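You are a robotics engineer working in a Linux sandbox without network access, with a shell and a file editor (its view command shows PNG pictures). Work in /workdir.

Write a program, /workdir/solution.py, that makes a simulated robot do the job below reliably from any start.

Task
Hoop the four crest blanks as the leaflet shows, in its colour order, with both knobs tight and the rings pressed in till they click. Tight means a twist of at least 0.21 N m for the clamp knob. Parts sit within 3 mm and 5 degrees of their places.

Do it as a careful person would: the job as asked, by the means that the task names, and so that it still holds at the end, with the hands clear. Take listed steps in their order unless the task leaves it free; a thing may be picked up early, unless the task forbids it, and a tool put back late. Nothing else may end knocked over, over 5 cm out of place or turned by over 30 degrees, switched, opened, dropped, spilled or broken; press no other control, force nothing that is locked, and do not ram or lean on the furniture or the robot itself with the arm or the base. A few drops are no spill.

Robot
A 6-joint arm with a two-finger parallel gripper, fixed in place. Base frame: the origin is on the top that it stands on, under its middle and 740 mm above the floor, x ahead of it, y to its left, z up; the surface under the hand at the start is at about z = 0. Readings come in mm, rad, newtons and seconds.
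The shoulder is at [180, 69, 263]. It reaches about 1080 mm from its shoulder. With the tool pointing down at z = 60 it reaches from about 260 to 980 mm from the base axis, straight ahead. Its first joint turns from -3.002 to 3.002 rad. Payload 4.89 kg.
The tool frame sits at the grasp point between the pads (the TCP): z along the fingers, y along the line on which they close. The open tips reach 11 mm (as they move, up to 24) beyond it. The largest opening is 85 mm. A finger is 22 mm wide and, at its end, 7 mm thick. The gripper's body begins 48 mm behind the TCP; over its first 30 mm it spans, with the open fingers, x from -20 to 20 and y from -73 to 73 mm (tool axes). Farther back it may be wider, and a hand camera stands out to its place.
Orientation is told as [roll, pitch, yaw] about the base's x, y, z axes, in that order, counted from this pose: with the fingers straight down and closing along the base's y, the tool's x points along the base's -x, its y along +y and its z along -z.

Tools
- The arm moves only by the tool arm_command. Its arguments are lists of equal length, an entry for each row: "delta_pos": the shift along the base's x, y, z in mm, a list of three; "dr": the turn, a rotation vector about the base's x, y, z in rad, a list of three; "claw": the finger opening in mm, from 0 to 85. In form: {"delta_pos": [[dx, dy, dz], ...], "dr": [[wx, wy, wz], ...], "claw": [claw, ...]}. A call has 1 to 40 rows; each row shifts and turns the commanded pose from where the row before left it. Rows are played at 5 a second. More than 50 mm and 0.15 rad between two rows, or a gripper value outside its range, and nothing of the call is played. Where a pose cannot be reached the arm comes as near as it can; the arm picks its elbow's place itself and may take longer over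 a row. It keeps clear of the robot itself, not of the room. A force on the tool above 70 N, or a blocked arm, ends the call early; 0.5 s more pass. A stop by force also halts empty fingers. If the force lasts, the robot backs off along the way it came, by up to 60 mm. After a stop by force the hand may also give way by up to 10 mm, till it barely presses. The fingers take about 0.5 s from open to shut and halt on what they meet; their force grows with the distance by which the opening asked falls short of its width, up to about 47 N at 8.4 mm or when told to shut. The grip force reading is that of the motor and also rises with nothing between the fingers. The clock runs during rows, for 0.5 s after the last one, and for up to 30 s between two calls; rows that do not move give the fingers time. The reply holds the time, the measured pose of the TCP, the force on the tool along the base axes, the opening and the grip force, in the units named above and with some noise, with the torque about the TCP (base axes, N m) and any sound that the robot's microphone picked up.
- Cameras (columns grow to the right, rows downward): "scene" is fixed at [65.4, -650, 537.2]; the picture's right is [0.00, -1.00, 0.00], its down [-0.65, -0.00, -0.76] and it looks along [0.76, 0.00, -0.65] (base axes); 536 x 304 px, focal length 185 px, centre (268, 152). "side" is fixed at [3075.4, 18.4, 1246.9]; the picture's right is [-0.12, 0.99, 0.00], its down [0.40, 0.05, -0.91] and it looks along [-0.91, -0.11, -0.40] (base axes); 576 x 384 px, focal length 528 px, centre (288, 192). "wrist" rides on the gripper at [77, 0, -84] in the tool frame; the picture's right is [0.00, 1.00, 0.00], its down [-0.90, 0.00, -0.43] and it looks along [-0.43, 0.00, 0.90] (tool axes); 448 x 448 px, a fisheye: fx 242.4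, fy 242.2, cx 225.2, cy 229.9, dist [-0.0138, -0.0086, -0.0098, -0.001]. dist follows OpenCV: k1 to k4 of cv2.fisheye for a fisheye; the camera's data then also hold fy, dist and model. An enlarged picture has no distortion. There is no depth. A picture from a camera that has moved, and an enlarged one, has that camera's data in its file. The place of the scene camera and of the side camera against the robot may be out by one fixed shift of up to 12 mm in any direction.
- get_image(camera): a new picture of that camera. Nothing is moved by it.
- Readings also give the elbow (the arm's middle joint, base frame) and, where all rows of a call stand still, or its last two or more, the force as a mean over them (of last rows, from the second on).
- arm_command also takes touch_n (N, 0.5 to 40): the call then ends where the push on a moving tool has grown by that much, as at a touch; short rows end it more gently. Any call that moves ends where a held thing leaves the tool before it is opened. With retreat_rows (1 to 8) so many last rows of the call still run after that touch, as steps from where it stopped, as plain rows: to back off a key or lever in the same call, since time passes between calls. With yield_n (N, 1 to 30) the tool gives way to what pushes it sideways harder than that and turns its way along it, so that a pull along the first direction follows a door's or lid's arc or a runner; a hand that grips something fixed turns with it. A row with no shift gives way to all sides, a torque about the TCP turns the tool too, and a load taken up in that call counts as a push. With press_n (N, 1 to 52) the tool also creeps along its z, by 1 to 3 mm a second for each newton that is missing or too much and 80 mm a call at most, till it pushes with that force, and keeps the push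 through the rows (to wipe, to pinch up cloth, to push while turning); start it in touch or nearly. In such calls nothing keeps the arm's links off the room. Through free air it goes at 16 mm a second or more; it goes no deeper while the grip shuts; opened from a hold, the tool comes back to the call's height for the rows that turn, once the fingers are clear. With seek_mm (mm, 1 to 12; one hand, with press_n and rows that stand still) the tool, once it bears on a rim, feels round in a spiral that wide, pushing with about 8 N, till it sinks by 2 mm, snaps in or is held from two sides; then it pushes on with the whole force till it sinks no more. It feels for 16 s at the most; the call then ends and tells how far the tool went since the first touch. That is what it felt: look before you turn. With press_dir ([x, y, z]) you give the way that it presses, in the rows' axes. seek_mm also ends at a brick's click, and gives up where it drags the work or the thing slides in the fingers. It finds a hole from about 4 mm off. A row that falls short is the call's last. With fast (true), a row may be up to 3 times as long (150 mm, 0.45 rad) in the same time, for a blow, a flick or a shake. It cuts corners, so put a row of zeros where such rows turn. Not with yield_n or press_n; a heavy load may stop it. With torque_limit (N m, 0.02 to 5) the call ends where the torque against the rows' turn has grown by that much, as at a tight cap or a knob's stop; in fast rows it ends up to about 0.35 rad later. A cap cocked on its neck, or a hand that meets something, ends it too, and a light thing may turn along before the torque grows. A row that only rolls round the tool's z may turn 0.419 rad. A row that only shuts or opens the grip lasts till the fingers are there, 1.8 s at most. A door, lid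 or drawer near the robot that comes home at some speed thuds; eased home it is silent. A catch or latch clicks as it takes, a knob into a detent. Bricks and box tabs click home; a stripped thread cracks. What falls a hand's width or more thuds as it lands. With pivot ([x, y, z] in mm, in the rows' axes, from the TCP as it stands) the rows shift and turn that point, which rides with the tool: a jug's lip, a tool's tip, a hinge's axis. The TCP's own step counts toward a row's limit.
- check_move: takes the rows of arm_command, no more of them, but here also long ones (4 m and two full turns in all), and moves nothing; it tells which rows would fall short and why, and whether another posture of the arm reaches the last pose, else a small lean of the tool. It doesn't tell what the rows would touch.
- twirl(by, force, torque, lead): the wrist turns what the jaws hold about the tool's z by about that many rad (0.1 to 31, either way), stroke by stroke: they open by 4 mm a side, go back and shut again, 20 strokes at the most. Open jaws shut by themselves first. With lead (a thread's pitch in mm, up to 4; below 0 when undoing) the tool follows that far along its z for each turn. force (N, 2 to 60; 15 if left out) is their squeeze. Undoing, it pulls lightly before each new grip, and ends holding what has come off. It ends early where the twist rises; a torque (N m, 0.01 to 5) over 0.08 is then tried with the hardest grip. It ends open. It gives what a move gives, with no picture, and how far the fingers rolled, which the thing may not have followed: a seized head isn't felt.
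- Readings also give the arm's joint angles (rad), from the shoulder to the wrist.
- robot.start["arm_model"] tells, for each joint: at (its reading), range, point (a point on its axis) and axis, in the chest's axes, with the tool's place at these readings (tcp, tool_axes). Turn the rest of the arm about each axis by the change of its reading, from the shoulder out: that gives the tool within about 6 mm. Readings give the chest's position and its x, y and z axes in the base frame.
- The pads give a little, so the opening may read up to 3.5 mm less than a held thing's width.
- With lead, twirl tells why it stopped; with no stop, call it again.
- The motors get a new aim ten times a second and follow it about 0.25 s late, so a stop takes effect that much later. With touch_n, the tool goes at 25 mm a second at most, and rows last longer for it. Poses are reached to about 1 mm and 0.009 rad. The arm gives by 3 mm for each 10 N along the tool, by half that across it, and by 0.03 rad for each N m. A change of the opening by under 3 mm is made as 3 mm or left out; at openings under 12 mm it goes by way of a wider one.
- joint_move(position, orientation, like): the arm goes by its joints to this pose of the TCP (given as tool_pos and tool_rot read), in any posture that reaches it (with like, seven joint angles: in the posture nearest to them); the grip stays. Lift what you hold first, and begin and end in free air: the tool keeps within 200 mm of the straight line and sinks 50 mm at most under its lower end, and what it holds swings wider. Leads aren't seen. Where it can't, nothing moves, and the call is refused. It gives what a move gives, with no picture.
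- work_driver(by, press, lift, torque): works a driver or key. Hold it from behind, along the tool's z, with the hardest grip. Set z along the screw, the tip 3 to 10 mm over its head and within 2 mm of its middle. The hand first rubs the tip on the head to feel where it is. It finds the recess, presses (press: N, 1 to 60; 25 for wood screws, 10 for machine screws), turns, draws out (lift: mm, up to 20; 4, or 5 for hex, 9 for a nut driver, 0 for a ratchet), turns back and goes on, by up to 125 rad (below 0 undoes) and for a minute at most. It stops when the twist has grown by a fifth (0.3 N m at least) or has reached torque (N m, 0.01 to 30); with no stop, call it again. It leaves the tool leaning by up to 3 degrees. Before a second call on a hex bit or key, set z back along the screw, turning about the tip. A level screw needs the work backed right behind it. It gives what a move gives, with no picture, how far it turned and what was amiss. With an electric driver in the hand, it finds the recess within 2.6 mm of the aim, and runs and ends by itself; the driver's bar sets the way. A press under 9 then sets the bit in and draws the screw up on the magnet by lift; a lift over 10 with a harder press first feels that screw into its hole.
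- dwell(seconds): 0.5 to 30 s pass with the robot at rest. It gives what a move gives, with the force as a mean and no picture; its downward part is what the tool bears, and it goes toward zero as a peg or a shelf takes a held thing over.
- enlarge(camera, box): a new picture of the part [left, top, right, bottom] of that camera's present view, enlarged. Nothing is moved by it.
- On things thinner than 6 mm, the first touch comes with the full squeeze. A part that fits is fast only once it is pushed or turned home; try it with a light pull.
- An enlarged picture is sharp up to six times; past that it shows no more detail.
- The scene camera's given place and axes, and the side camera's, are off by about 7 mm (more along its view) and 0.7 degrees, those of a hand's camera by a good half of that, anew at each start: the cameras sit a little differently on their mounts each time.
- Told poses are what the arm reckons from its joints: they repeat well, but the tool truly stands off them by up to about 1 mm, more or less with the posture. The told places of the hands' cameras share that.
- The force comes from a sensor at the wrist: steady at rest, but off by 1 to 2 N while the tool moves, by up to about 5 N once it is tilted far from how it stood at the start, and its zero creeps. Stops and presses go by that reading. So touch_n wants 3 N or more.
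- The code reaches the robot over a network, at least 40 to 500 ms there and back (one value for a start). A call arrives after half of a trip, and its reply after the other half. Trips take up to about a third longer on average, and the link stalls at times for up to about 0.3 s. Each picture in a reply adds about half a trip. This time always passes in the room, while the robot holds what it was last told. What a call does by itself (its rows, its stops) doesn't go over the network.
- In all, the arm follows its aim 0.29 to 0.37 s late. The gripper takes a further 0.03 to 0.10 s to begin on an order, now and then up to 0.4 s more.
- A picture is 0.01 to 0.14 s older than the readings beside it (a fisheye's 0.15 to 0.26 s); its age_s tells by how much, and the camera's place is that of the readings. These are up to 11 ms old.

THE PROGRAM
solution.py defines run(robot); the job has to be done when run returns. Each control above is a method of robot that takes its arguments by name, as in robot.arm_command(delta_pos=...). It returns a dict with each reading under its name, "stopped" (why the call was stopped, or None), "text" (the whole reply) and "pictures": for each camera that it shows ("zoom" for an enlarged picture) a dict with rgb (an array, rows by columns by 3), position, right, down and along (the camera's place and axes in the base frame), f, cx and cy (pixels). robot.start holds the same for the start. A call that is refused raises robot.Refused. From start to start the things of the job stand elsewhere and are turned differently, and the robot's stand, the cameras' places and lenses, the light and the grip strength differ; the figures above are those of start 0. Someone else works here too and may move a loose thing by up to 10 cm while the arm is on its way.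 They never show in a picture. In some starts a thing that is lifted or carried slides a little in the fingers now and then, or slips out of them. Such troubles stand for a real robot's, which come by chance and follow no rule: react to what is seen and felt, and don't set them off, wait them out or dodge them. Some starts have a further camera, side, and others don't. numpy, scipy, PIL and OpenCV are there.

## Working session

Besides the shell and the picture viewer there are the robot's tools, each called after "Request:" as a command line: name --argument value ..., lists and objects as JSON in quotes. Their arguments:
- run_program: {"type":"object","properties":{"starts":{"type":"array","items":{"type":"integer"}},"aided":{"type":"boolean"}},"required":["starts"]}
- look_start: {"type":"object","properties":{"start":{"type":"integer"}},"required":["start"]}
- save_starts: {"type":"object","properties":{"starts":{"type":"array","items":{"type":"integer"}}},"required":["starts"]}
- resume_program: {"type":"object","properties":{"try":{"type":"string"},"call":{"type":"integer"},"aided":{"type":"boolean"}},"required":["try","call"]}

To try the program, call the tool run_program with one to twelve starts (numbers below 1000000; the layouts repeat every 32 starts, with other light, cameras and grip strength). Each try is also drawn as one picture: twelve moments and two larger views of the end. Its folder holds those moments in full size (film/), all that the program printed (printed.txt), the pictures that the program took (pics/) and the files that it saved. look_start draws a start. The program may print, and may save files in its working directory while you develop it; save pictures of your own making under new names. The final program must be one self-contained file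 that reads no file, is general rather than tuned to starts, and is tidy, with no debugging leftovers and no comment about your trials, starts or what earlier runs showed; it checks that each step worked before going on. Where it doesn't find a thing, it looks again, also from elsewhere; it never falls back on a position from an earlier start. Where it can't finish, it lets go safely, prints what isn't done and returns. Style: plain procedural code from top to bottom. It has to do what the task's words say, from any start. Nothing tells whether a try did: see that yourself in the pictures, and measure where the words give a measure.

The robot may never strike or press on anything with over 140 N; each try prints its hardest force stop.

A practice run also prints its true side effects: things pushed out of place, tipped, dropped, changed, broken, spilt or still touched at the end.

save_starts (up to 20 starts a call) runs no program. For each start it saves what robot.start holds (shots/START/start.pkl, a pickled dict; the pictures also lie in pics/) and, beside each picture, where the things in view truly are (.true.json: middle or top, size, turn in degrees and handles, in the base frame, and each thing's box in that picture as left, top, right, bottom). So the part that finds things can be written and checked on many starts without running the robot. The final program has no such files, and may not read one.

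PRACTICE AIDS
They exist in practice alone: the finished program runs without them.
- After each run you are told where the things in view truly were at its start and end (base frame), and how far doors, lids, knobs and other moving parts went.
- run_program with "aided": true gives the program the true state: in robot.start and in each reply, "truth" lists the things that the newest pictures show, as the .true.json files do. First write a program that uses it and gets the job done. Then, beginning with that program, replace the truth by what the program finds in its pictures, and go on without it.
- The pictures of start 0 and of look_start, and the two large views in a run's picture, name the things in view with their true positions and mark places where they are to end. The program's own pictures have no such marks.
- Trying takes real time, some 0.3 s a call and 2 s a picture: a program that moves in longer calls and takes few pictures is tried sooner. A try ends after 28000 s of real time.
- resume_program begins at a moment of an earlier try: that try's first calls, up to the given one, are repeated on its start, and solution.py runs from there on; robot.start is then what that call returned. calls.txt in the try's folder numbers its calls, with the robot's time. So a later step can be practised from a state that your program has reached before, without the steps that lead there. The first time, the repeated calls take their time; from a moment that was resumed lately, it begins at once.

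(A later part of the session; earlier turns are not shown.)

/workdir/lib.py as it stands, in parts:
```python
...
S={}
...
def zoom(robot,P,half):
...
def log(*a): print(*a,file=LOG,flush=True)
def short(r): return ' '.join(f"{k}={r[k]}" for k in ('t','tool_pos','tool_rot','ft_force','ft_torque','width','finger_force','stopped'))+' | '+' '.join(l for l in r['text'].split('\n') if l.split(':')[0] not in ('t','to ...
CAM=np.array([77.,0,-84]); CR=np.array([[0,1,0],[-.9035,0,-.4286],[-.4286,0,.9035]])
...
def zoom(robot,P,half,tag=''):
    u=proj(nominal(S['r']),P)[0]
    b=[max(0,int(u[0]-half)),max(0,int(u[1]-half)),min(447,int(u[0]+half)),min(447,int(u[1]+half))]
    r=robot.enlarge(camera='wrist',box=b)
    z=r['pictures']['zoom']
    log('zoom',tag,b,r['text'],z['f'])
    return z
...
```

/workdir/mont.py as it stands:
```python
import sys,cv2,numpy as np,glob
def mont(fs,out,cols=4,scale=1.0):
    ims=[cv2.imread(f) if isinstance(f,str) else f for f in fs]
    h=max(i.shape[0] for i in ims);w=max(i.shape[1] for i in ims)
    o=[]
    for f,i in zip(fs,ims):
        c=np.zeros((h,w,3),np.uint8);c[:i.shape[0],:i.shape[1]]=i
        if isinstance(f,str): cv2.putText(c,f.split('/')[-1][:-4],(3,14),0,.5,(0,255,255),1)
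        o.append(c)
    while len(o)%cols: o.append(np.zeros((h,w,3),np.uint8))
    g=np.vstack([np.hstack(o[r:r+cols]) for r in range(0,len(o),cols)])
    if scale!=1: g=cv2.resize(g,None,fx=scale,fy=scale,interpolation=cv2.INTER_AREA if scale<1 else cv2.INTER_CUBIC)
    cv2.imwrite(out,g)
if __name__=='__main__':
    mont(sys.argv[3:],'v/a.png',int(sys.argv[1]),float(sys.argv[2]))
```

Request:
run_program --starts '[11]'

```text
start 11: the program ran to its end; ended at 132 s after 109 calls; force stops 0; side effects: none; picture: runs/004_start11/film.png
truly, at the start (base frame, mm): crest frame middle [510.0, -179.0, 20.0], turned 7.0 degrees; backing disc middle [183.0, -427.0, 20.0], turned -4.0 degrees; crest blank middle [811.0, -145.0, 21.0], turned 24.0 degrees; backing disc middle [188.0, -352.0, 20.0], turned -4.0 degrees; crest blank middle [871.0, -283.0, 21.0], turned 24.0 degrees; backing disc middle [193.0, -277.0, 20.0], turned -4.0 degrees; crest blank middle [781.0, -77.0, 21.0], turned 24.0 degrees; backing disc middle [198.0, -202.0, 20.0], turned -4.0 degrees; crest blank middle [841.0, -214.0, 21.0], turned 24.0 degrees; clamp knob middle [571.0, -340.0, 11.0], turned 99.0 degrees; clamp knob middle [807.0, -440.0, 11.0], turned -164.0 degrees; hoop ring middle [285.0, -352.0, 7.0], turned -176.0 degrees; hoop ring middle [404.0, -396.0, 7.0], turned -93.0 degrees; hoop ring middle [488.0, -369.0, 7.0], turned 43.0 degrees; hoop ring middle [687.0, -392.0, 7.0], turned -74.0 degrees; frame rest middle [510.0, -179.0, 6.0], turned 7.0 degrees
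truly, at the end (base frame, mm): crest frame middle [510.0, -179.0, 20.0], turned 7.0 degrees; backing disc middle [183.0, -427.0, 20.0], turned -4.0 degrees; crest blank middle [811.0, -145.0, 21.0], turned 24.0 degrees; backing disc middle [188.0, -352.0, 20.0], turned -4.0 degrees; crest blank middle [871.0, -283.0, 21.0], turned 24.0 degrees; backing disc middle [193.0, -277.0, 20.0], turned -4.0 degrees; crest blank middle [781.0, -77.0, 21.0], turned 24.0 degrees; backing disc middle [198.0, -202.0, 20.0], turned -4.0 degrees; crest blank middle [841.0, -214.0, 21.0], turned 24.0 degrees; clamp knob middle [571.0, -340.0, 11.0], turned 99.0 degrees; clamp knob middle [807.0, -440.0, 11.0], turned -164.0 degrees; hoop ring middle [285.0, -352.0, 7.0], turned -176.0 degrees; hoop ring middle [404.0, -396.0, 7.0], turned -93.0 degrees; hoop ring middle [488.0, -369.0, 7.0], turned 43.0 degrees; hoop ring middle [687.0, -392.0, 7.0], turned -74.0 degrees; frame rest middle [510.0, -179.0, 6.0], turned 7.0 degrees
```

```bash
cd /workdir; d=$(ls -d runs/* | tail -1); ls $d; cat $d/log.txt | sed 's/ft_torque=[^]]*]//; s/tool_//g; s/; it has an f, cx and cy of its own//; s/finger_force/ff/;s/stopped=None//' | cut -c1-200; python3 mont.py 4 1 $(ls $d/pics/*zoom.png | tail -12)
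```

```text
calls.txt
film
film.png
log.txt
pics
printed.txt
solution.py
t=4.3 pos=[882.5, -180.0, 115.0] rot=[0.0, 0.002, -0.002] ft_force=[-0.2, 0.1, -0.9]  width=85.1 ff=0.1  | mean force: [-0.18, 0.4, -0.83]
zoom cal [148, 74, 301, 227] 2.36 times 571.6
t=8.2 pos=[857.1, -132.2, 116.2] rot=[0.002, 0.0, 0.998] ft_force=[-0.1, 0.1, 0.4]  width=85.1 ff=0.1  | mean force: [-0.15, 0.0, 0.36]
zoom cal [148, 73, 301, 226] 2.35 times 569.2
t=12.0 pos=[802.4, -127.9, 115.8] rot=[-0.003, -0.004, 2.007] ft_force=[0.0, 0.2, -0.4]  width=85.1 ff=0.1  | mean force: [0.39, 0.42, -0.49]
zoom cal [149, 72, 302, 225] 2.34 times 567.2
t=15.8 pos=[855.9, -132.0, 116.4] rot=[0.002, 0.0, 1.0] ft_force=[-0.1, 0.6, -0.7]  width=85.1 ff=0.0  | mean force: [-0.04, 0.3, -0.5]
zoom cal [147, 73, 300, 226] 2.34 times 568.4
t=19.6 pos=[883.5, -179.9, 115.4] rot=[0.0, 0.002, -0.003] ft_force=[0.6, 0.6, 0.0]  width=85.1 ff=0.1  | mean force: [0.7, 0.38, -0.1]
zoom cal [148, 73, 301, 226] 2.35 times 569.2
t=23.6 pos=[846.4, -233.4, 115.9] rot=[0.0, 0.002, -1.197] ft_force=[0.2, 0.0, 0.1]  width=85.1 ff=0.1  | mean force: [0.14, 0.12, 0.11]
zoom cal [149, 73, 302, 226] 2.35 times 569.2
t=27.7 pos=[784.2, -217.9, 116.1] rot=[0.002, 0.002, -2.398] ft_force=[-0.2, 0.4, -0.1]  width=85.1 ff=0.0  | mean force: [0.27, 0.22, -0.22]
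zoom cal [148, 74, 301, 227] 2.36 times 571.6
t=31.7 pos=[832.0, -195.3, 216.2] rot=[0.0, -0.005, -1.201] ft_force=[-0.2, 0.0, -0.3]  width=85.1 ff=0.0  | mean force: [-0.16, -0.04, -0.32]
zoom cal [174, 122, 276, 224] 3.99 times 967.2
t=35.7 pos=[843.1, -180.1, 216.0] rot=[-0.004, -0.004, -0.004] ft_force=[0.3, -0.3, -0.4]  width=85.1 ff=0.1  | mean force: [0.08, -0.2, -0.27]
zoom cal [174, 122, 276, 224] 3.99 times 967.2
t=38.7 pos=[833.0, -180.2, 76.2] rot=[0.0, 0.004, 0.003] ft_force=[0.4, 0.0, 0.4]  width=85.1 ff=0.0  | mean force: [0.09, 0.15, 0.29]
zoom cal [129, 140, 321, 332] 2.05 times 497.2
zoom frame [154, 69, 294, 209] 2.50 times 605.8
zoom frame [155, 68, 295, 208] 2.49 times 603.5
zoom frame [155, 70, 295, 210] 2.51 times 609.0
zoom frame [154, 68, 294, 208] 2.49 times 602.7
zoom plate [146, 58, 306, 218] 2.11 times 512.0
zoom plate [144, 59, 304, 219] 2.12 times 514.0
zoom plate [144, 58, 304, 218] 2.11 times 511.7
zoom stud [185, 249, 265, 329] 5.13 times 1243.2
zoom all [111, 3, 361, 253] 0.61 times 147.7
t=72.3 pos=[510.4, -290.2, 50.6] rot=[0.0, -0.002, 0.005] ft_force=[0.2, -0.1, -0.3]  width=85.1 ff=0.0  | 
touch 85 t=74.4 pos=[510.8, -290.7, 29.4] rot=[0.002, -0.002, 0.005] ft_force=[0.2, -0.6, 0.9]  width=85.1 ff=0.4 stopped=stopped in row 7: the force on the tool changed by as much as was asked; the c
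   after t=75.5 pos=[510.8, -290.6, 29.5] rot=[0.002, -0.002, 0.005] ft_force=[0.0, -0.6, 0.1]  width=85.1 ff=0.1  | mean force: [0.03, -0.66, 0.57]
   zero t=76.7 pos=[510.8, -290.6, 29.5] rot=[0.002, -0.002, 0.005] ft_force=[0.1, -0.6, 0.8]  width=85.1 ff=0.4  | mean force: [0.04, -0.65, 0.55]
t=79.4 pos=[510.2, -289.5, 49.9] rot=[0.002, -0.001, -0.002] ft_force=[-0.2, 0.3, -0.8]  width=60.2 ff=0.1  | 
touch 60 t=81.3 pos=[509.8, -290.3, 30.3] rot=[0.004, -0.001, -0.002] ft_force=[-0.4, 0.1, 1.2]  width=60.5 ff=0.5 stopped=stopped in row 6: the force on the tool changed by as much as was asked; the 
   after t=82.5 pos=[509.8, -290.3, 30.4] rot=[0.002, -0.001, -0.002] ft_force=[-0.5, -0.1, 0.9]  width=60.5 ff=0.2  | mean force: [-0.3, 0.0, 0.76]
   zero t=83.7 pos=[509.7, -290.3, 30.4] rot=[0.002, -0.001, -0.002] ft_force=[-0.3, 0.1, 0.5]  width=60.5 ff=0.1  | mean force: [-0.14, -0.05, 0.76]
t=85.9 pos=[510.3, -290.5, 50.8] rot=[-0.003, 0.005, 0.007] ft_force=[0.1, 0.5, -0.3]  width=52.5 ff=0.0  | 
touch 52 t=87.8 pos=[510.3, -290.7, 32.1] rot=[0.001, -0.002, -0.002] ft_force=[-0.1, -0.3, 1.0]  width=52.5 ff=0.2 stopped=stopped in row 6: the force on the tool changed by as much as was asked; the
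   after t=89.0 pos=[510.3, -290.7, 32.1] rot=[0.001, -0.002, -0.002] ft_force=[0.2, -0.1, 0.4]  width=52.5 ff=0.0  | mean force: [0.17, -0.19, 0.66]
   zero t=90.2 pos=[510.3, -290.7, 32.1] rot=[0.001, -0.002, -0.002] ft_force=[0.0, -0.2, 0.8]  width=52.5 ff=0.2  | mean force: [0.17, -0.18, 0.6]
t=92.9 pos=[510.2, -290.4, 50.1] rot=[0.0, -0.005, 0.007] ft_force=[0.6, 0.0, -0.9]  width=44.5 ff=0.1  | 
touch 44 t=94.7 pos=[510.3, -290.5, 33.5] rot=[0.002, -0.003, -0.002] ft_force=[0.2, 0.5, 0.8]  width=44.5 ff=0.0 stopped=stopped in row 6: the force on the tool changed by as much as was asked; the c
   after t=95.9 pos=[510.3, -290.5, 33.5] rot=[0.0, -0.003, -0.002] ft_force=[-0.1, 0.7, 0.3]  width=44.5 ff=0.0  | mean force: [0.06, 0.6, 0.44]
   zero t=97.1 pos=[510.3, -290.5, 33.5] rot=[0.0, -0.003, -0.002] ft_force=[-0.1, 0.6, 0.6]  width=44.5 ff=0.0  | mean force: [0.04, 0.63, 0.43]
t=99.8 pos=[510.0, -290.6, 49.8] rot=[0.002, 0.007, 0.005] ft_force=[0.4, 0.6, -0.1]  width=32.3 ff=0.1  | 
touch 32 t=101.5 pos=[510.0, -290.7, 34.9] rot=[0.002, 0.005, 0.005] ft_force=[-0.3, 0.4, 0.8]  width=32.3 ff=0.0 stopped=stopped in row 5: the force on the tool changed by as much as was asked; the c
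   after t=102.7 pos=[510.0, -290.8, 34.9] rot=[0.002, 0.005, 0.005] ft_force=[-0.1, 0.2, 0.2]  width=32.3 ff=0.0  | mean force: [-0.24, 0.15, 0.21]
   zero t=103.9 pos=[510.0, -290.8, 34.9] rot=[0.002, 0.005, 0.005] ft_force=[-0.4, 0.3, -0.1]  width=32.3 ff=0.1  | mean force: [-0.25, 0.09, 0.05]
t=106.5 pos=[509.6, -290.2, 49.6] rot=[-0.005, 0.0, -0.004] ft_force=[-0.1, 0.3, -0.8]  width=0.0 ff=35.3  | 
touch 0 t=108.3 pos=[510.2, -290.3, 35.6] rot=[0.002, 0.005, -0.004] ft_force=[0.4, 0.0, 0.1]  width=0.0 ff=34.9 stopped=stopped in row 5: the force on the tool changed by as much as was asked; the co
   after t=109.4 pos=[510.1, -290.3, 35.6] rot=[0.002, 0.005, -0.004] ft_force=[0.1, 0.0, -0.1]  width=0.0 ff=34.7  | mean force: [0.39, -0.19, -0.21]
   zero t=110.7 pos=[510.1, -290.3, 35.6] rot=[0.002, 0.005, -0.004] ft_force=[0.4, 0.2, -0.1]  width=0.0 ff=34.0  | mean force: [0.29, -0.07, -0.33]
[0, 0, 0] t=113.4 pos=[509.8, -290.4, 79.4] rot=[-0.002, -0.003, 0.005] ft_force=[-0.3, 0.7, -0.5]  width=85.1 ff=0.0  | mean force: [-0.44, 0.5, -0.57]
[0.3, 0, 0] t=114.4 pos=[509.8, -290.4, 79.4] rot=[-0.002, -0.003, 0.005] ft_force=[-0.7, 0.5, -0.9]  width=85.1 ff=0.1  | 
[0.3, 0, 0] t=115.4 pos=[509.8, -290.4, 79.4] rot=[-0.002, -0.003, 0.005] ft_force=[-0.6, 0.7, -0.3]  width=85.1 ff=0.0  | 
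[0.3, 0, 0] t=116.6 pos=[509.8, -290.4, 79.4] rot=[-0.002, -0.003, 0.005] ft_force=[-0.6, 0.6, -0.6]  width=85.1 ff=0.1  | 
[-0.3, 0, 0] t=117.6 pos=[509.8, -290.4, 79.4] rot=[-0.002, -0.003, 0.005] ft_force=[-0.6, 0.5, -0.7]  width=85.1 ff=0.0  | 
[-0.3, 0, 0] t=118.6 pos=[509.8, -290.4, 79.4] rot=[-0.002, -0.003, 0.005] ft_force=[-0.3, 0.5, -0.5]  width=85.1 ff=0.0  | 
[0, 0.5, 0] t=119.6 pos=[509.8, -290.4, 79.4] rot=[-0.002, -0.003, 0.005] ft_force=[-0.4, 0.3, -0.4]  width=85.1 ff=0.2  | 
[0, 0.5, 0] t=120.6 pos=[510.1, -288.9, 79.4] rot=[-0.002, -0.003, 0.005] ft_force=[-0.2, 0.8, -0.4]  width=85.1 ff=0.1  | 
[0, -0.5, 0] t=121.6 pos=[509.9, -290.5, 79.4] rot=[0.0, -0.003, 0.005] ft_force=[0.3, 0.4, -1.3]  width=85.1 ff=0.1  | 
[0, 0, -0.5] t=122.6 pos=[509.9, -290.4, 79.4] rot=[-0.002, -0.003, 0.005] ft_force=[-0.2, 0.8, -1.1]  width=85.1 ff=0.1  | 
[0, 0, -0.5] t=123.6 pos=[510.1, -290.1, 78.5] rot=[-0.002, -0.003, 0.005] ft_force=[0.2, 0.8, -0.8]  width=85.1 ff=0.1  | 
0.002 t=124.6 pos=[510.1, -290.1, 78.5] rot=[-0.002, -0.003, 0.005] ft_force=[0.1, 0.6, -0.9]  width=85.1 ff=0.2  | 
0.002 t=125.6 pos=[510.2, -290.1, 78.5] rot=[-0.002, -0.003, 0.005] ft_force=[0.3, 0.6, -1.0]  width=85.1 ff=0.1  | 
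0.002 t=126.6 pos=[510.1, -290.1, 78.4] rot=[-0.002, -0.004, 0.012] ft_force=[-0.4, 0.2, -0.5]  width=85.1 ff=0.0  | 
0.002 t=127.6 pos=[510.1, -290.1, 78.4] rot=[-0.002, -0.003, 0.014] ft_force=[-0.5, 0.6, -0.6]  width=85.1 ff=0.1  | 
-0.002 t=128.6 pos=[510.1, -290.1, 78.4] rot=[-0.002, -0.003, 0.014] ft_force=[-0.4, 0.0, -0.8]  width=85.1 ff=0.2  | 
-0.002 t=129.6 pos=[510.1, -290.1, 78.4] rot=[-0.002, -0.003, 0.014] ft_force=[-0.4, 0.1, -0.6]  width=85.1 ff=0.1  | 
-0.002 t=130.6 pos=[510.1, -290.1, 78.4] rot=[-0.002, -0.004, 0.006] ft_force=[-0.1, 0.1, -1.0]  width=85.1 ff=0.1  | 
-0.002 t=131.6 pos=[510.1, -290.1, 78.4] rot=[-0.002, -0.004, 0.006] ft_force=[-0.6, 0.2, -0.8]  width=85.1 ff=0.0  | 
```

View /workdir/v/a.png

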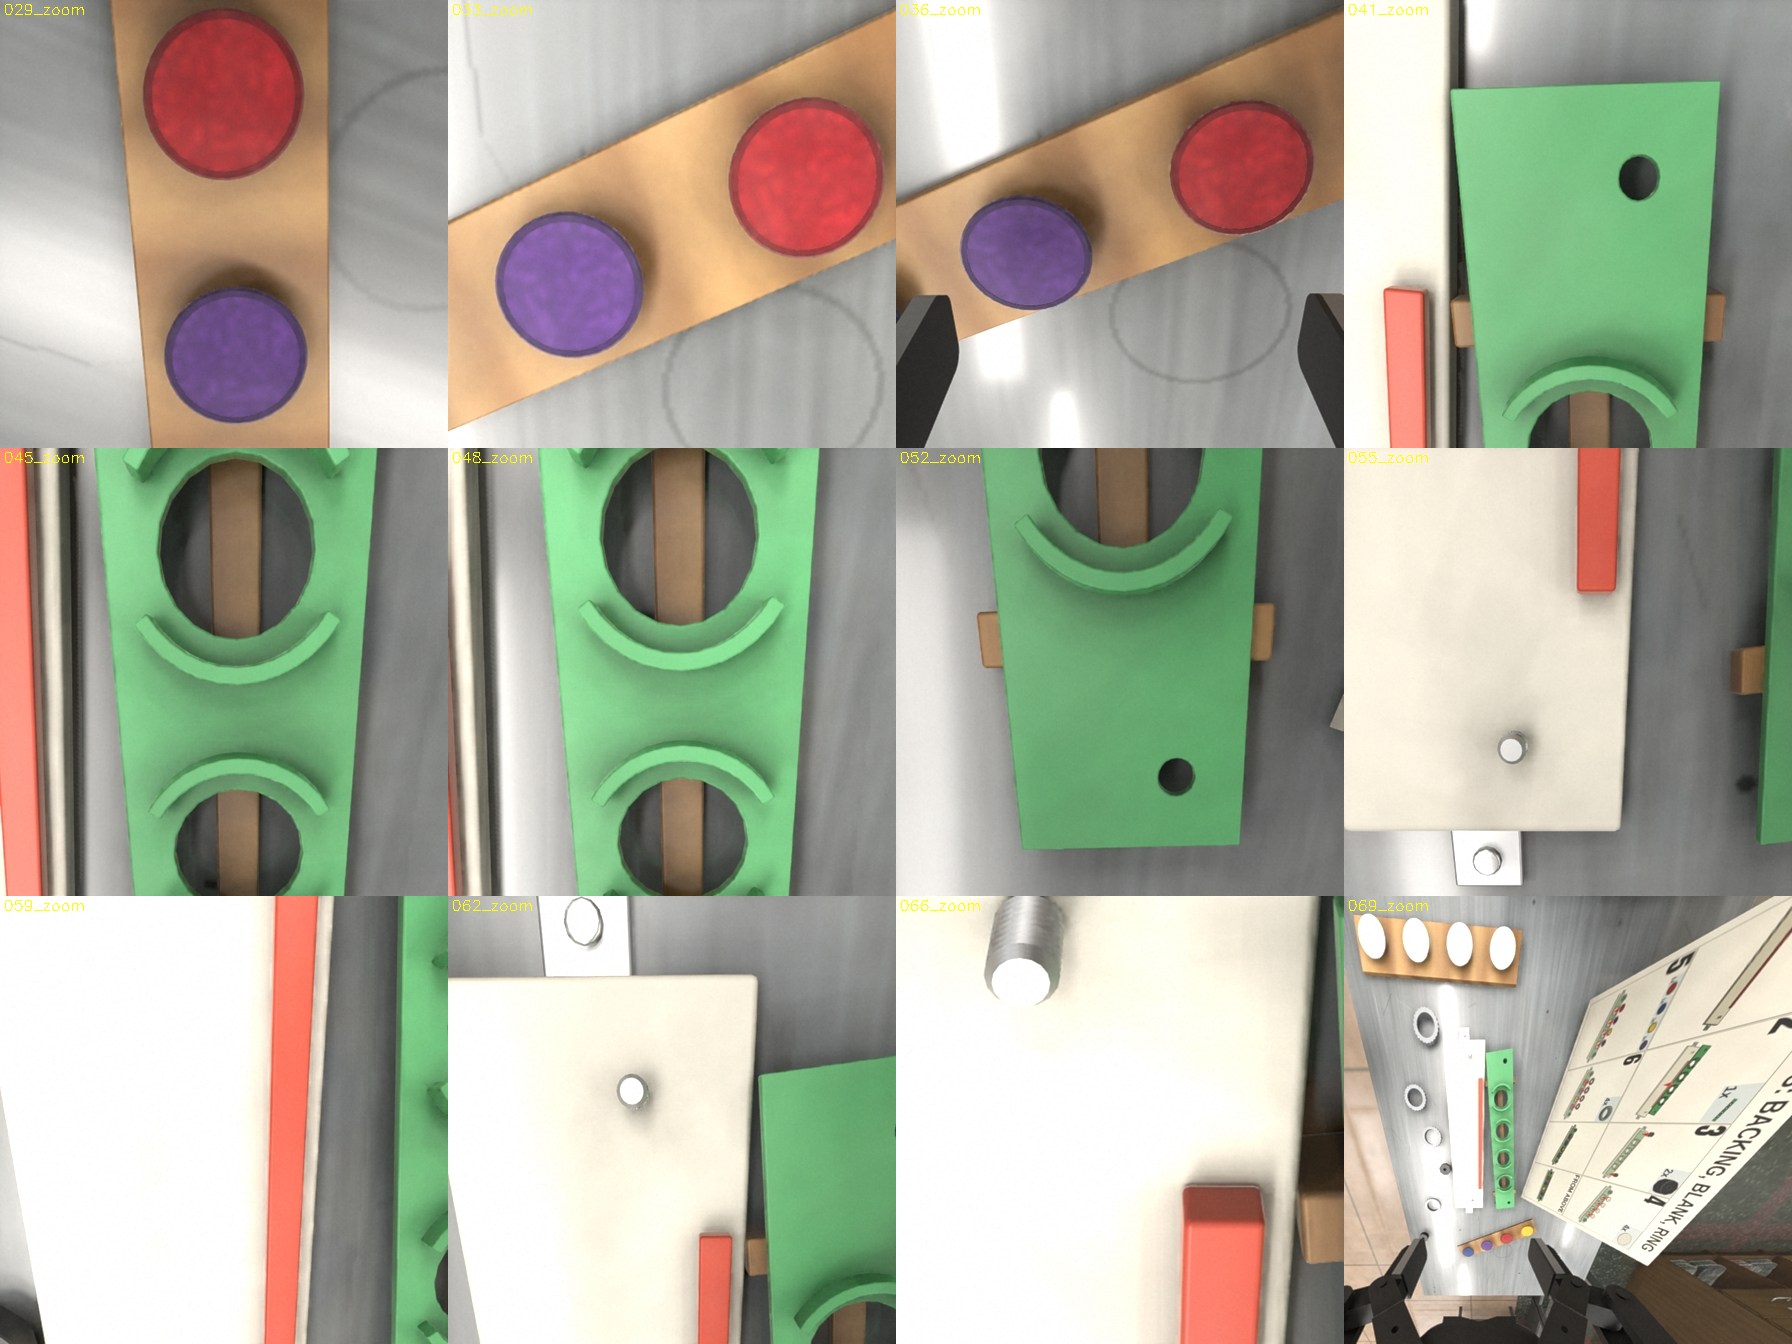

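```bash
cd /workdir; cat > off.py <<'E'
import numpy as np, cv2, json, glob
from scipy.spatial.transform import Rotation as Rot
from scipy.optimize import least_squares
from scipy import ndimage as ndi
def load(f):
    p=json.load(open(f[:-4]+'.json'))
    for k in ('position','right','down','along','dist'):
        if k in p: p[k]=np.array(p[k],float)
    p['rgb']=cv2.imread(f)[...,::-1].copy(); return p
def corr(p,he):
    q=dict(p);A=np.array([p['right'],p['down'],p['along']])
    q['position']=p['position']+he[:3]@A
    B=Rot.from_rotvec(he[3:6]).as_matrix().T@A
    q['right'],q['down'],q['along']=B
    if len(he)>6:
        q['f']=p['f']*(1+he[6])
    return q
def proj(pic,P):
    P=np.asarray(P,float)-pic['position']
    x,y,z=P@pic['right'],P@pic['down'],P@pic['along']
    if 'dist' in pic:
        rr=np.hypot(x,y)+1e-9; th=np.arctan2(rr,z); k=pic['dist']
        td=th*(1+k[0]*th**2+k[1]*th**4+k[2]*th**6+k[3]*th**8)
        return np.stack([pic['cx']+pic['f']*td*x/rr,pic['cy']+pic['fy']*td*y/rr],-1)
    return np.stack([pic['cx']+pic['f']*x/z,pic['cy']+pic['f']*y/z],-1)
def back(pic,uv,z):
    d=((uv[...,0:1]-pic['cx'])/pic['f'])*pic['right']+((uv[...,1:2]-pic['cy'])/pic['f'])*pic['down']+pic['along']
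    return pic['position']+d*((z-pic['position'][2])/d[...,2:3])
def samp(pic,P):
    u=proj(pic,P).astype(np.float32)
    return cv2.remap(pic['rgb'].astype(np.float32),u[...,0],u[...,1],cv2.INTER_LINEAR)
def ortho(pic,c,yaw,hx,hy,res,grid=10):
    xs=np.arange(-hx,hx+1e-6,res);ys=np.arange(hy,-hy-1e-6,-res)
    X,Y=np.meshgrid(xs,ys);cs,sn=np.cos(yaw),np.sin(yaw)
    P=np.stack([c[0]+cs*X-sn*Y,c[1]+sn*X+cs*Y,np.full_like(X,c[2])],-1)
    im=samp(pic,P).clip(0,255).astype(np.uint8)[...,::-1].copy()
    if grid:
        for x in np.arange(-(hx//grid)*grid,hx+1,grid):
            for y in np.arange(-(hy//grid)*grid,hy+1,grid):
                cv2.circle(im,(int(round((x+hx)/res)),int(round((hy-y)/res))),2 if x==0 or y==0 else 1,(255,0,255),-1)
    return im
def circ_edges(pic,c,r,reach,feat,n=72,sign=-1):
    a=np.arange(n)*2*np.pi/n;s=np.arange(-reach,reach+.01,.1)
    N=np.stack([np.cos(a),np.sin(a),0*a],1)
    P=np.array(c)+N[:,None]*(r+s)[None,:,None]
    v=samp(pic,P);ok=(v.sum(2)>0).all(1)
    g=ndi.gaussian_filter1d(feat(v),2.5,axis=1,order=1)*sign
    k=g[:,2:-2].argmax(1)+2;i=np.arange(n)
    d=(g[i,k-1]-g[i,k+1])/(2*(g[i,k-1]-2*g[i,k]+g[i,k+1])-1e-9)
    Q=np.array(c)+N*(r+s[k]+.1*d.clip(-1,1))[:,None]
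    return Q[ok]
def fitc(Q):
    r=least_squares(lambda x:np.hypot(Q[:,0]-x[0],Q[:,1]-x[1])-x[2],[*Q[:,:2].mean(0),20],loss='cauchy',f_scale=.15)
    return r.x,np.median(abs(r.fun))
E
cat > t1.py <<'E'
from off import *
fs=sorted(glob.glob('runs/004_start11/pics/*zoom.png'))
pics=[load(f) for f in fs[:10]]
C=np.array([[811,-145,22.],[841,-214,22.]])
feats=[lambda v:v[...,0]-2*v[...,1]+0*v[...,2],lambda v:v[...,2]-1.2*v[...,1]]
he=np.zeros(7)
for it,reach in enumerate((7,3,1.5)):
    obs=[]
    for i,p in enumerate(pics):
        q=corr(p,he)
        for j in range(2):
            Q=circ_edges(q,C[j],22,reach,feats[j])
            if len(Q)<30: continue
            v=(q['position']-C[j])[:2]
            keep=((Q-C[j])[:,:2]@v/22<22+3)
            obs.append((i,j,proj(q,Q[keep])))
    for mode in ((0,) if it<2 else (1,2,0)):
        def res(x):
            h=np.r_[x[:6],x[12] if mode==1 else 0];o=[]
            for i,j,uv in obs:
                q=corr(pics[i],h)
                if mode==2: uv=uv+x[12]
                Q=back(q,uv,22.);o.append(np.hypot(*(Q[:,:2]-x[6+2*j:8+2*j]).T)-x[10+j])
            return np.concatenate(o)
        r=least_squares(res,np.r_[he[:6],C[:,:2].ravel(),22,22,0],loss='cauchy',f_scale=.2,x_scale=[1,1,1,.01,.01,.01]+[1]*6+[.01])
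        print(mode,r.x.round(4),np.median(abs(r.fun)))
    he[:6]=r.x[:6];C[:,:2]=r.x[6:10].reshape(2,2)
for i,j,uv in obs:
    x,e=fitc(back(corr(pics[i],he),uv,22.));print(i,j,len(uv),(x-[*C[j,:2],0]).round(2),round(e,3))
np.save('he11.npy',he)
E
python3 t1.py
```

```text
0 [-1.176000e+00 -3.459000e-01 -3.905800e+00 -6.700000e-03 -3.700000e-03
  2.000000e-03  8.100638e+02 -1.456699e+02  8.404212e+02 -2.139049e+02
  2.169220e+01  2.184740e+01  0.000000e+00] 0.08629971214783083
0 [-1.153100e+00 -3.062000e-01 -3.931000e+00 -6.600000e-03 -3.700000e-03
  1.800000e-03  8.100581e+02 -1.456543e+02  8.404239e+02 -2.138935e+02
  2.170720e+01  2.184990e+01  0.000000e+00] 0.08504860520289093
1 [-1.144100e+00 -2.179000e-01 -4.496100e+00 -5.900000e-03 -3.800000e-03
  2.000000e-03  8.100847e+02 -1.456846e+02  8.404030e+02 -2.138644e+02
  2.170160e+01  2.183760e+01  4.200000e-03] 0.08627998846746898
2 [-1.233200e+00 -4.050000e-01 -3.940600e+00 -6.700000e-03 -3.700000e-03
  1.800000e-03  8.100504e+02 -1.456445e+02  8.404284e+02 -2.138967e+02
  2.171330e+01  2.185230e+01  2.448000e-01] 0.08367955437814167
0 [-1.151600e+00 -3.169000e-01 -3.953900e+00 -6.700000e-03 -3.700000e-03
  1.800000e-03  8.100519e+02 -1.456444e+02  8.404285e+02 -2.138967e+02
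  2.171360e+01  2.185270e+01  0.000000e+00] 0.08369512423835523
0 0 53 [-0.03 -0.06 21.7 ] 0.087
0 1 48 [-0.04  0.07 21.84] 0.027
1 0 47 [-1.000e-02  1.400e-01  2.169e+01] 0.093
1 1 61 [ 0.04  0.06 21.86] 0.024
2 0 46 [-9.000e-02 -2.000e-02  2.174e+01] 0.063
2 1 72 [-1.500e-01  2.000e-02  2.184e+01] 0.02
3 0 47 [ 0.11  0.05 21.72] 0.082
3 1 60 [ 0.12 -0.   21.86] 0.023
4 0 54 [-2.000e-02 -3.800e-01  2.171e+01] 0.078
4 1 48 [ 0.   -0.26 21.84] 0.019
5 0 72 [-0.05  0.08 21.68] 0.059
5 1 46 [-0.09  0.16 21.86] 0.024
6 0 53 [ 0.24 -0.14 21.69] 0.065
6 1 48 [ 1.500e-01 -1.000e-02  2.186e+01] 0.028
7 0 72 [ 0.06  0.03 21.83] 0.023
7 1 42 [ 1.000e-02 -8.000e-02  2.186e+01] 0.028
8 0 46 [-0.06  0.03 21.69] 0.062
8 1 43 [-6.000e-02 -1.000e-02  2.186e+01] 0.015
9 0 45 [ 0.21  0.16 21.56] 0.049
9 1 43 [ 0.09 -0.06 21.8 ] 0.057
```

```bash
cd /workdir; cat > ex3.py <<'E'
def run(robot):
    S['r']=robot.start
    c=np.r_[robot.start['tool_pos'],robot.start['tool_rot']]; 
    def mv(tag,d,n=1,**kw):
        d=np.array(d,float)
        r=robot.arm_command(delta_pos=[(d[:3]/n).tolist()]*n,dr=[(d[3:]/n).tolist()]*n,claw=[85]*n,**kw)
        c[:]+=d
        e=np.r_[r['tool_pos'],r['tool_rot']]-c
        log(tag,e[:3].round(1).tolist(),(e[3:]*1000).round().astype(int).tolist(),r['stopped'] or '')
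    mv('go',[40,40,-120,0,0,0],4)
    for i in range(4):
        mv('dn',[0,0,-5,0,0,0]);mv('up',[0,0,5,0,0,0])
    for i in range(4): mv('dn10/5',[0,0,-10,0,0,0],5)
    for i in range(3): mv('dn4/10',[0,0,-4,0,0,0],10)
    for i in range(3): mv('dn5 touch',[0,0,-5,0,0,0],2,touch_n=5)
    for i in range(3): mv('dn5 yield',[0,0,-5,0,0,0],2,yield_n=5)
    for i in range(8): mv('x.3',[.3,0,0,0,0,0])
    for i in range(8): mv('y.3',[0,.3,0,0,0,0])
    for i in range(6): mv('w.003',[0,0,0,0,0,.003])
    for i in range(4): mv('x20',[20*(-1)**i,0,0,0,0,0])
    for i in range(4): mv('w.1',[0,0,0,0,0,.1*(-1)**i])
E
cat lib.py ex3.py > solution.py
```

```text
(no output)
```

Request:
run_program --starts '[11]' --aided true

```text
start 11: the program ran to its end; ended at 63 s after 52 calls; force stops 0; side effects: none; picture: runs/005_start11/film.png
truly, at the start (base frame, mm): crest frame middle [510.0, -179.0, 20.0], turned 7.0 degrees; backing disc middle [183.0, -427.0, 20.0], turned -4.0 degrees; crest blank middle [811.0, -145.0, 21.0], turned 24.0 degrees; backing disc middle [188.0, -352.0, 20.0], turned -4.0 degrees; crest blank middle [871.0, -283.0, 21.0], turned 24.0 degrees; backing disc middle [193.0, -277.0, 20.0], turned -4.0 degrees; crest blank middle [781.0, -77.0, 21.0], turned 24.0 degrees; backing disc middle [198.0, -202.0, 20.0], turned -4.0 degrees; crest blank middle [841.0, -214.0, 21.0], turned 24.0 degrees; clamp knob middle [571.0, -340.0, 11.0], turned 99.0 degrees; clamp knob middle [807.0, -440.0, 11.0], turned -164.0 degrees; hoop ring middle [285.0, -352.0, 7.0], turned -176.0 degrees; hoop ring middle [404.0, -396.0, 7.0], turned -93.0 degrees; hoop ring middle [488.0, -369.0, 7.0], turned 43.0 degrees; hoop ring middle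 [687.0, -392.0, 7.0], turned -74.0 degrees; frame rest middle [510.0, -179.0, 6.0], turned 7.0 degrees
truly, at the end (base frame, mm): crest frame middle [510.0, -179.0, 20.0], turned 7.0 degrees; backing disc middle [183.0, -427.0, 20.0], turned -4.0 degrees; crest blank middle [811.0, -145.0, 21.0], turned 24.0 degrees; backing disc middle [188.0, -352.0, 20.0], turned -4.0 degrees; crest blank middle [871.0, -283.0, 21.0], turned 24.0 degrees; backing disc middle [193.0, -277.0, 20.0], turned -4.0 degrees; crest blank middle [781.0, -77.0, 21.0], turned 24.0 degrees; backing disc middle [198.0, -202.0, 20.0], turned -4.0 degrees; crest blank middle [841.0, -214.0, 21.0], turned 24.0 degrees; clamp knob middle [571.0, -340.0, 11.0], turned 99.0 degrees; clamp knob middle [807.0, -440.0, 11.0], turned -164.0 degrees; hoop ring middle [285.0, -352.0, 7.0], turned -176.0 degrees; hoop ring middle [404.0, -396.0, 7.0], turned -93.0 degrees; hoop ring middle [488.0, -369.0, 7.0], turned 43.0 degrees; hoop ring middle [687.0, -392.0, 7.0], turned -74.0 degrees; frame rest middle [510.0, -179.0, 6.0], turned 7.0 degrees
```

```bash
cd /workdir; d=$(ls -d runs/* | tail -1); cat $d/log.txt | paste - - 
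```

```text
go [-0.3, 0.3, -0.4] [0, 0, 2] 	dn [-0.3, 0.4, -0.5] [0, 0, 0] 
up [-0.5, 0.3, -0.3] [0, 0, 0] 	dn [-0.4, 0.4, -0.4] [0, 0, 0] 
up [-0.2, 0.3, 0.2] [0, 0, 0] 	dn [-0.4, 0.1, -0.3] [0, 0, 0] 
up [-0.2, 0.0, 0.0] [0, 0, 0] 	dn [-0.3, 0.2, 0.1] [0, 0, 0] 
up [-0.2, -0.1, -0.1] [0, 0, 0] 	dn10/5 [-0.4, 0.0, -0.4] [0, 0, 0] 
dn10/5 [-0.5, 0.2, 0.0] [0, 0, 0] 	dn10/5 [-0.6, 0.3, -0.2] [0, 0, 0] 
dn10/5 [-0.3, 0.0, -0.3] [0, 0, 0] 	dn4/10 [-0.2, -0.1, -0.2] [0, 0, 0] 
dn4/10 [-0.4, 0.1, -0.3] [0, 0, 0] 	dn4/10 [-0.5, -0.1, -0.4] [0, 0, 0] 
dn5 touch [-0.5, 0.1, -0.2] [0, 0, 0] 	dn5 touch [-0.6, 0.2, -0.0] [0, 0, 0] 
dn5 touch [-0.4, -0.1, 0.1] [0, 0, 0] 	dn5 yield [-0.6, 0.2, 0.1] [0, 0, 0] 
dn5 yield [-0.4, -0.1, 0.3] [0, 0, 0] 	dn5 yield [-0.5, -0.1, 0.1] [0, 0, 0] 
x.3 [-0.8, -0.1, 0.1] [0, 0, 0] 	x.3 [-0.1, 0.7, 0.2] [0, 0, 0] 
x.3 [-0.5, 0.7, 0.2] [0, 0, 0] 	x.3 [-0.2, -0.4, 0.1] [0, 0, 0] 
x.3 [-0.5, -0.4, 0.1] [0, 0, 0] 	x.3 [0.1, 0.4, 0.2] [0, 0, 0] 
x.3 [-0.3, 0.3, 0.3] [0, 0, 0] 	x.3 [-0.6, 0.3, 0.3] [0, 0, 0] 
y.3 [-0.5, 0.1, 0.3] [0, 0, 0] 	y.3 [0.3, 0.2, -0.2] [0, 0, 0] 
y.3 [0.3, -0.2, -0.1] [0, 0, 0] 	y.3 [-0.2, 0.5, 0.2] [0, 0, 0] 
y.3 [-0.2, -0.0, 0.1] [0, 0, 0] 	y.3 [-0.2, -0.3, 0.1] [0, 0, 0] 
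y.3 [0.1, 0.6, -0.1] [0, 0, 0] 	y.3 [0.0, -0.0, -0.2] [0, 0, 0] 
w.003 [0.0, -0.0, -0.2] [0, 0, -3] 	w.003 [0.1, -0.0, -0.2] [0, 0, 5] 
w.003 [0.1, -0.0, -0.2] [0, 0, 0] 	w.003 [0.1, -0.0, -0.2] [0, 0, -3] 
w.003 [0.1, -0.0, -0.2] [-1, 0, 3] 	w.003 [0.1, -0.0, -0.2] [-1, 0, 0] 
x20 [-0.2, -0.1, -0.2] [-1, 2, 0] 	x20 [-0.2, 0.4, -0.3] [-1, -2, 0] 
x20 [-0.4, 0.1, -0.3] [-1, 2, 0] 	x20 [-0.1, 0.3, -0.3] [-1, -2, 0] 
w.1 [-0.1, 0.3, -0.4] [0, -2, 3] 	w.1 [-0.1, 0.3, -0.5] [0, -2, 1] 
w.1 [-0.1, 0.2, 0.3] [0, -2, -3] 	w.1 [-0.1, 0.2, 0.3] [-2, -2, 2] 
```

```bash
cd /workdir; cat > t2.py <<'E'
from off import *
from mont import mont
np.set_printoptions(suppress=True,precision=2)
he=np.load('he11.npy')
fs=sorted(glob.glob('runs/004_start11/pics/*zoom.png'))
pics=[corr(load(f),he) for f in fs]
yaw=np.radians(7);u=np.array([np.cos(yaw),np.sin(yaw),0]);v=np.array([-u[1],u[0],0]);c=np.array([510,-179,0.])
z=np.array([0,0,1.])
o=[ortho(pics[10],c-150*u+18*z,yaw,40,35,.15),ortho(pics[11],c-60*u+18*z,yaw,40,35,.15),ortho(pics[11],c-60*u+27*z,yaw,40,35,.15),
ortho(pics[12],c+0*u+27*z,yaw,40,35,.15),ortho(pics[13],c+150*u+18*z,yaw,40,35,.15),ortho(pics[14],[660,-240,16],0,40,35,.15),ortho(pics[16],[350,-240,16],0,40,35,.15),ortho(pics[16],[380,-230,24],0,40,35,.15),ortho(pics[14],[630,-230,24],0,40,35,.15)]
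mont(o,'v/a.png',3)
E
python3 t2.py
```

```text
(no output)
```

View /workdir/v/a.png

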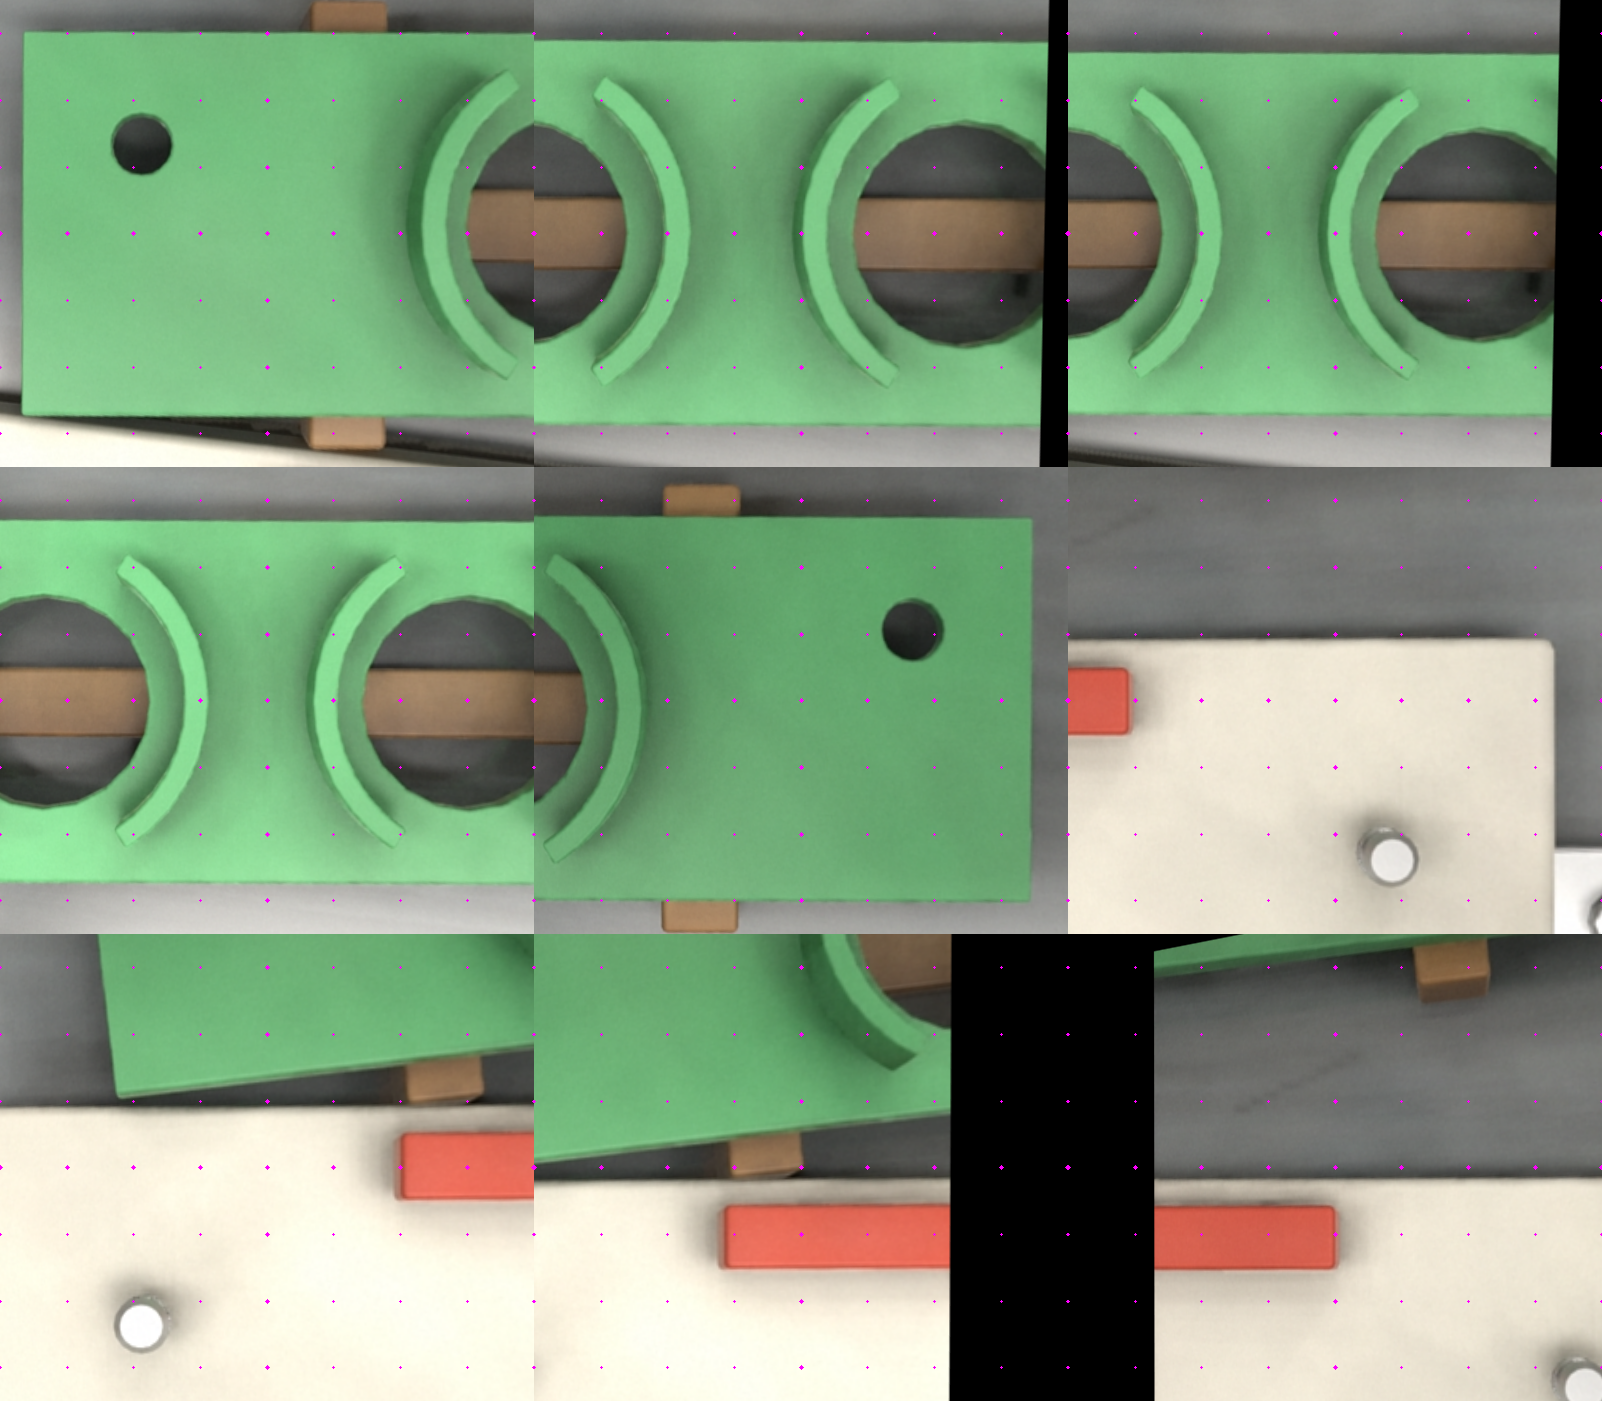

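```bash
cd /workdir; cat > t3.py <<'E'
from off import *
np.set_printoptions(suppress=True,precision=2,linewidth=200)
he=np.load('he11.npy')
fs=sorted(glob.glob('runs/004_start11/pics/*zoom.png'))
pics=[corr(load(f),he) for f in fs]
fs2=sorted(glob.glob('runs/003_start11/pics/*zoom.png'))
pics2=[corr(load(f),he) for f in fs2]
green=lambda v:v[...,1]-.5*(v[...,0]+v[...,2])
lum=lambda v:v.mean(-1)
red=lambda v:v[...,0]-.5*(v[...,1]+v[...,2])
def edges(pic,P,N,reach,feat,sign):
    s=np.arange(-reach,reach+.01,.1)
    v=samp(pic,P[:,None]+N[:,None]*s[None,:,None]);ok=(v.sum(2)>0).all(1)
    g=ndi.gaussian_filter1d(feat(v),2.,axis=1,order=1)*sign
    k=g[:,2:-2].argmax(1)+2;i=np.arange(len(P))
    d=(g[i,k-1]-g[i,k+1])/(2*(g[i,k-1]-2*g[i,k]+g[i,k+1])-1e-9)
    Q=P+N*(s[k]+.1*d.clip(-1,1))[:,None]
    return Q,ok&(g[i,k]>.4)
def arc(x,y,z,r,a0=0,a1=360,n=40):
    a=np.radians(np.linspace(a0,a1,n));N=np.stack([np.cos(a),np.sin(a),0*a],1)
    return np.array([x,y,z])+r*N,N
def line(p,q,nrm,n=40):
    return np.linspace(p,q,n),np.tile(np.array(nrm,float),(n,1))
def fit(model,d0,pics,free,reaches=(3,1.5,1,.7)):
    d=dict(d0)
    def W(d):
        R=Rot.from_euler('z',d['yaw'],degrees=True).as_matrix();o=[]
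        for (P,N),f,s in model(d): o.append((P@R.T+[d['x'],d['y'],0],N@R.T,f,s))
        return o
    for reach in reaches:
        obs=[]
        for i,p in enumerate(pics):
            for j,(P,N,f,s) in enumerate(W(d)):
                Q,ok=edges(p,P,N,reach,f,s)
                ok&=(np.einsum('ij,ij->i',p['position']-P,N)<10) if f is not lum else ok
                if ok.sum()>3: obs.append((i,j,ok,proj(p,Q[ok])))
        def res(x):
            e=dict(d);e.update(zip(free,x));w=W(e)
            return np.concatenate([np.einsum('ij,ij->i',back(pics[i],uv,w[j][0][0,2])-w[j][0][ok],w[j][1][ok]) for i,j,ok,uv in obs])
        r=least_squares(res,[d[k] for k in free],loss='cauchy',f_scale=.15)
        d.update(zip(free,r.x))
    print({k:round(float(v),2) for k,v in d.items()},np.median(abs(r.fun)).round(3),len(r.fun))
    return d
def frame(d):
    m=[];z=d['z']
    for s in (-1,1):
        m.append((line([-180,s*d['w'],z],[180,s*d['w'],z],[0,s,0],120),green,-1))
        m.append((line([s*d['l'],-25,z],[s*d['l'],25,z],[s,0,0]),green,-1))
        P,N=arc(s*d['hx'],d['hy'],z,d['hr']);m.append(((P,-N),green,-1))
    for k in (-1.5,-.5,.5,1.5):
        P,N=arc(k*d['p'],0,z,d['wr']);m.append(((P,-N),green,-1))
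        for a in (0,180):
            m.append((arc(k*d['p'],0,d['cz'],d['ci'],a-48,a+48),lum,1))
            m.append((arc(k*d['p'],0,d['cz'],d['co'],a-48,a+48),lum,-1))
    return m
if __name__=='__main__':
    d=dict(x=509,y=-178.5,yaw=7,z=18,w=29,l=186,hx=168,hy=12,hr=4.5,p=68,wr=16.5,cz=27,ci=22.7,co=26)
    fit(frame,d,pics[10:14]+pics2[:2],list(d))
    def plate(d):
        m=[]
        for s in (-1,1):
            m.append((arc(s*d['sx'],0,d['sz'],d['sr']),lum,-1))
            m.append((line([-120,d['fy']+s*d['fw'],d['fz']],[120,d['fy']+s*d['fw'],d['fz']],[0,s,0],100),red,-1))
            m.append((line([s*d['fl'],d['fy']-3,d['fz']],[s*d['fl'],d['fy']+3,d['fz']],[s,0,0],10),red,-1))
            m.append((line([s*d['pl'],10,d['pz']],[s*d['pl'],28,d['pz']],[s,0,0],20),lum,-1))
        m.append((line([-180,d['py'],d['pz']],[180,d['py'],d['pz']],[0,1,0],100),lum,-1))
        m.append((line([-180,d['pn'],d['pz']],[180,d['pn'],d['pz']],[0,-1,0],100),lum,-1))
        return m
    d=dict(x=500,y=-263,yaw=0,sx=168,sz=28,sr=3,fy=23,fw=5,fz=24,fl=130,pl=193,pz=14,py=33,pn=-57)
    fit(plate,d,pics[14:18]+pics2[1:3],list(d))
E
python3 t3.py
```

```text
{'x': 508.73, 'y': -179.26, 'yaw': 6.55, 'z': 18.47, 'w': 28.79, 'l': 185.66, 'hx': 167.77, 'hy': 11.98, 'hr': 4.5, 'p': 67.9, 'wr': 16.98, 'cz': 28.0, 'ci': 22.72, 'co': 26.05} 0.19 1649
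{'x': 499.39, 'y': -262.98, 'yaw': -0.02, 'sx': 167.97, 'sz': 25.06, 'sr': 3.0, 'fy': 22.79, 'fw': 4.84, 'fz': 19.96, 'fl': 129.7, 'pl': 194.58, 'pz': 12.2, 'py': 32.61, 'pn': -56.63} 0.092 527
```

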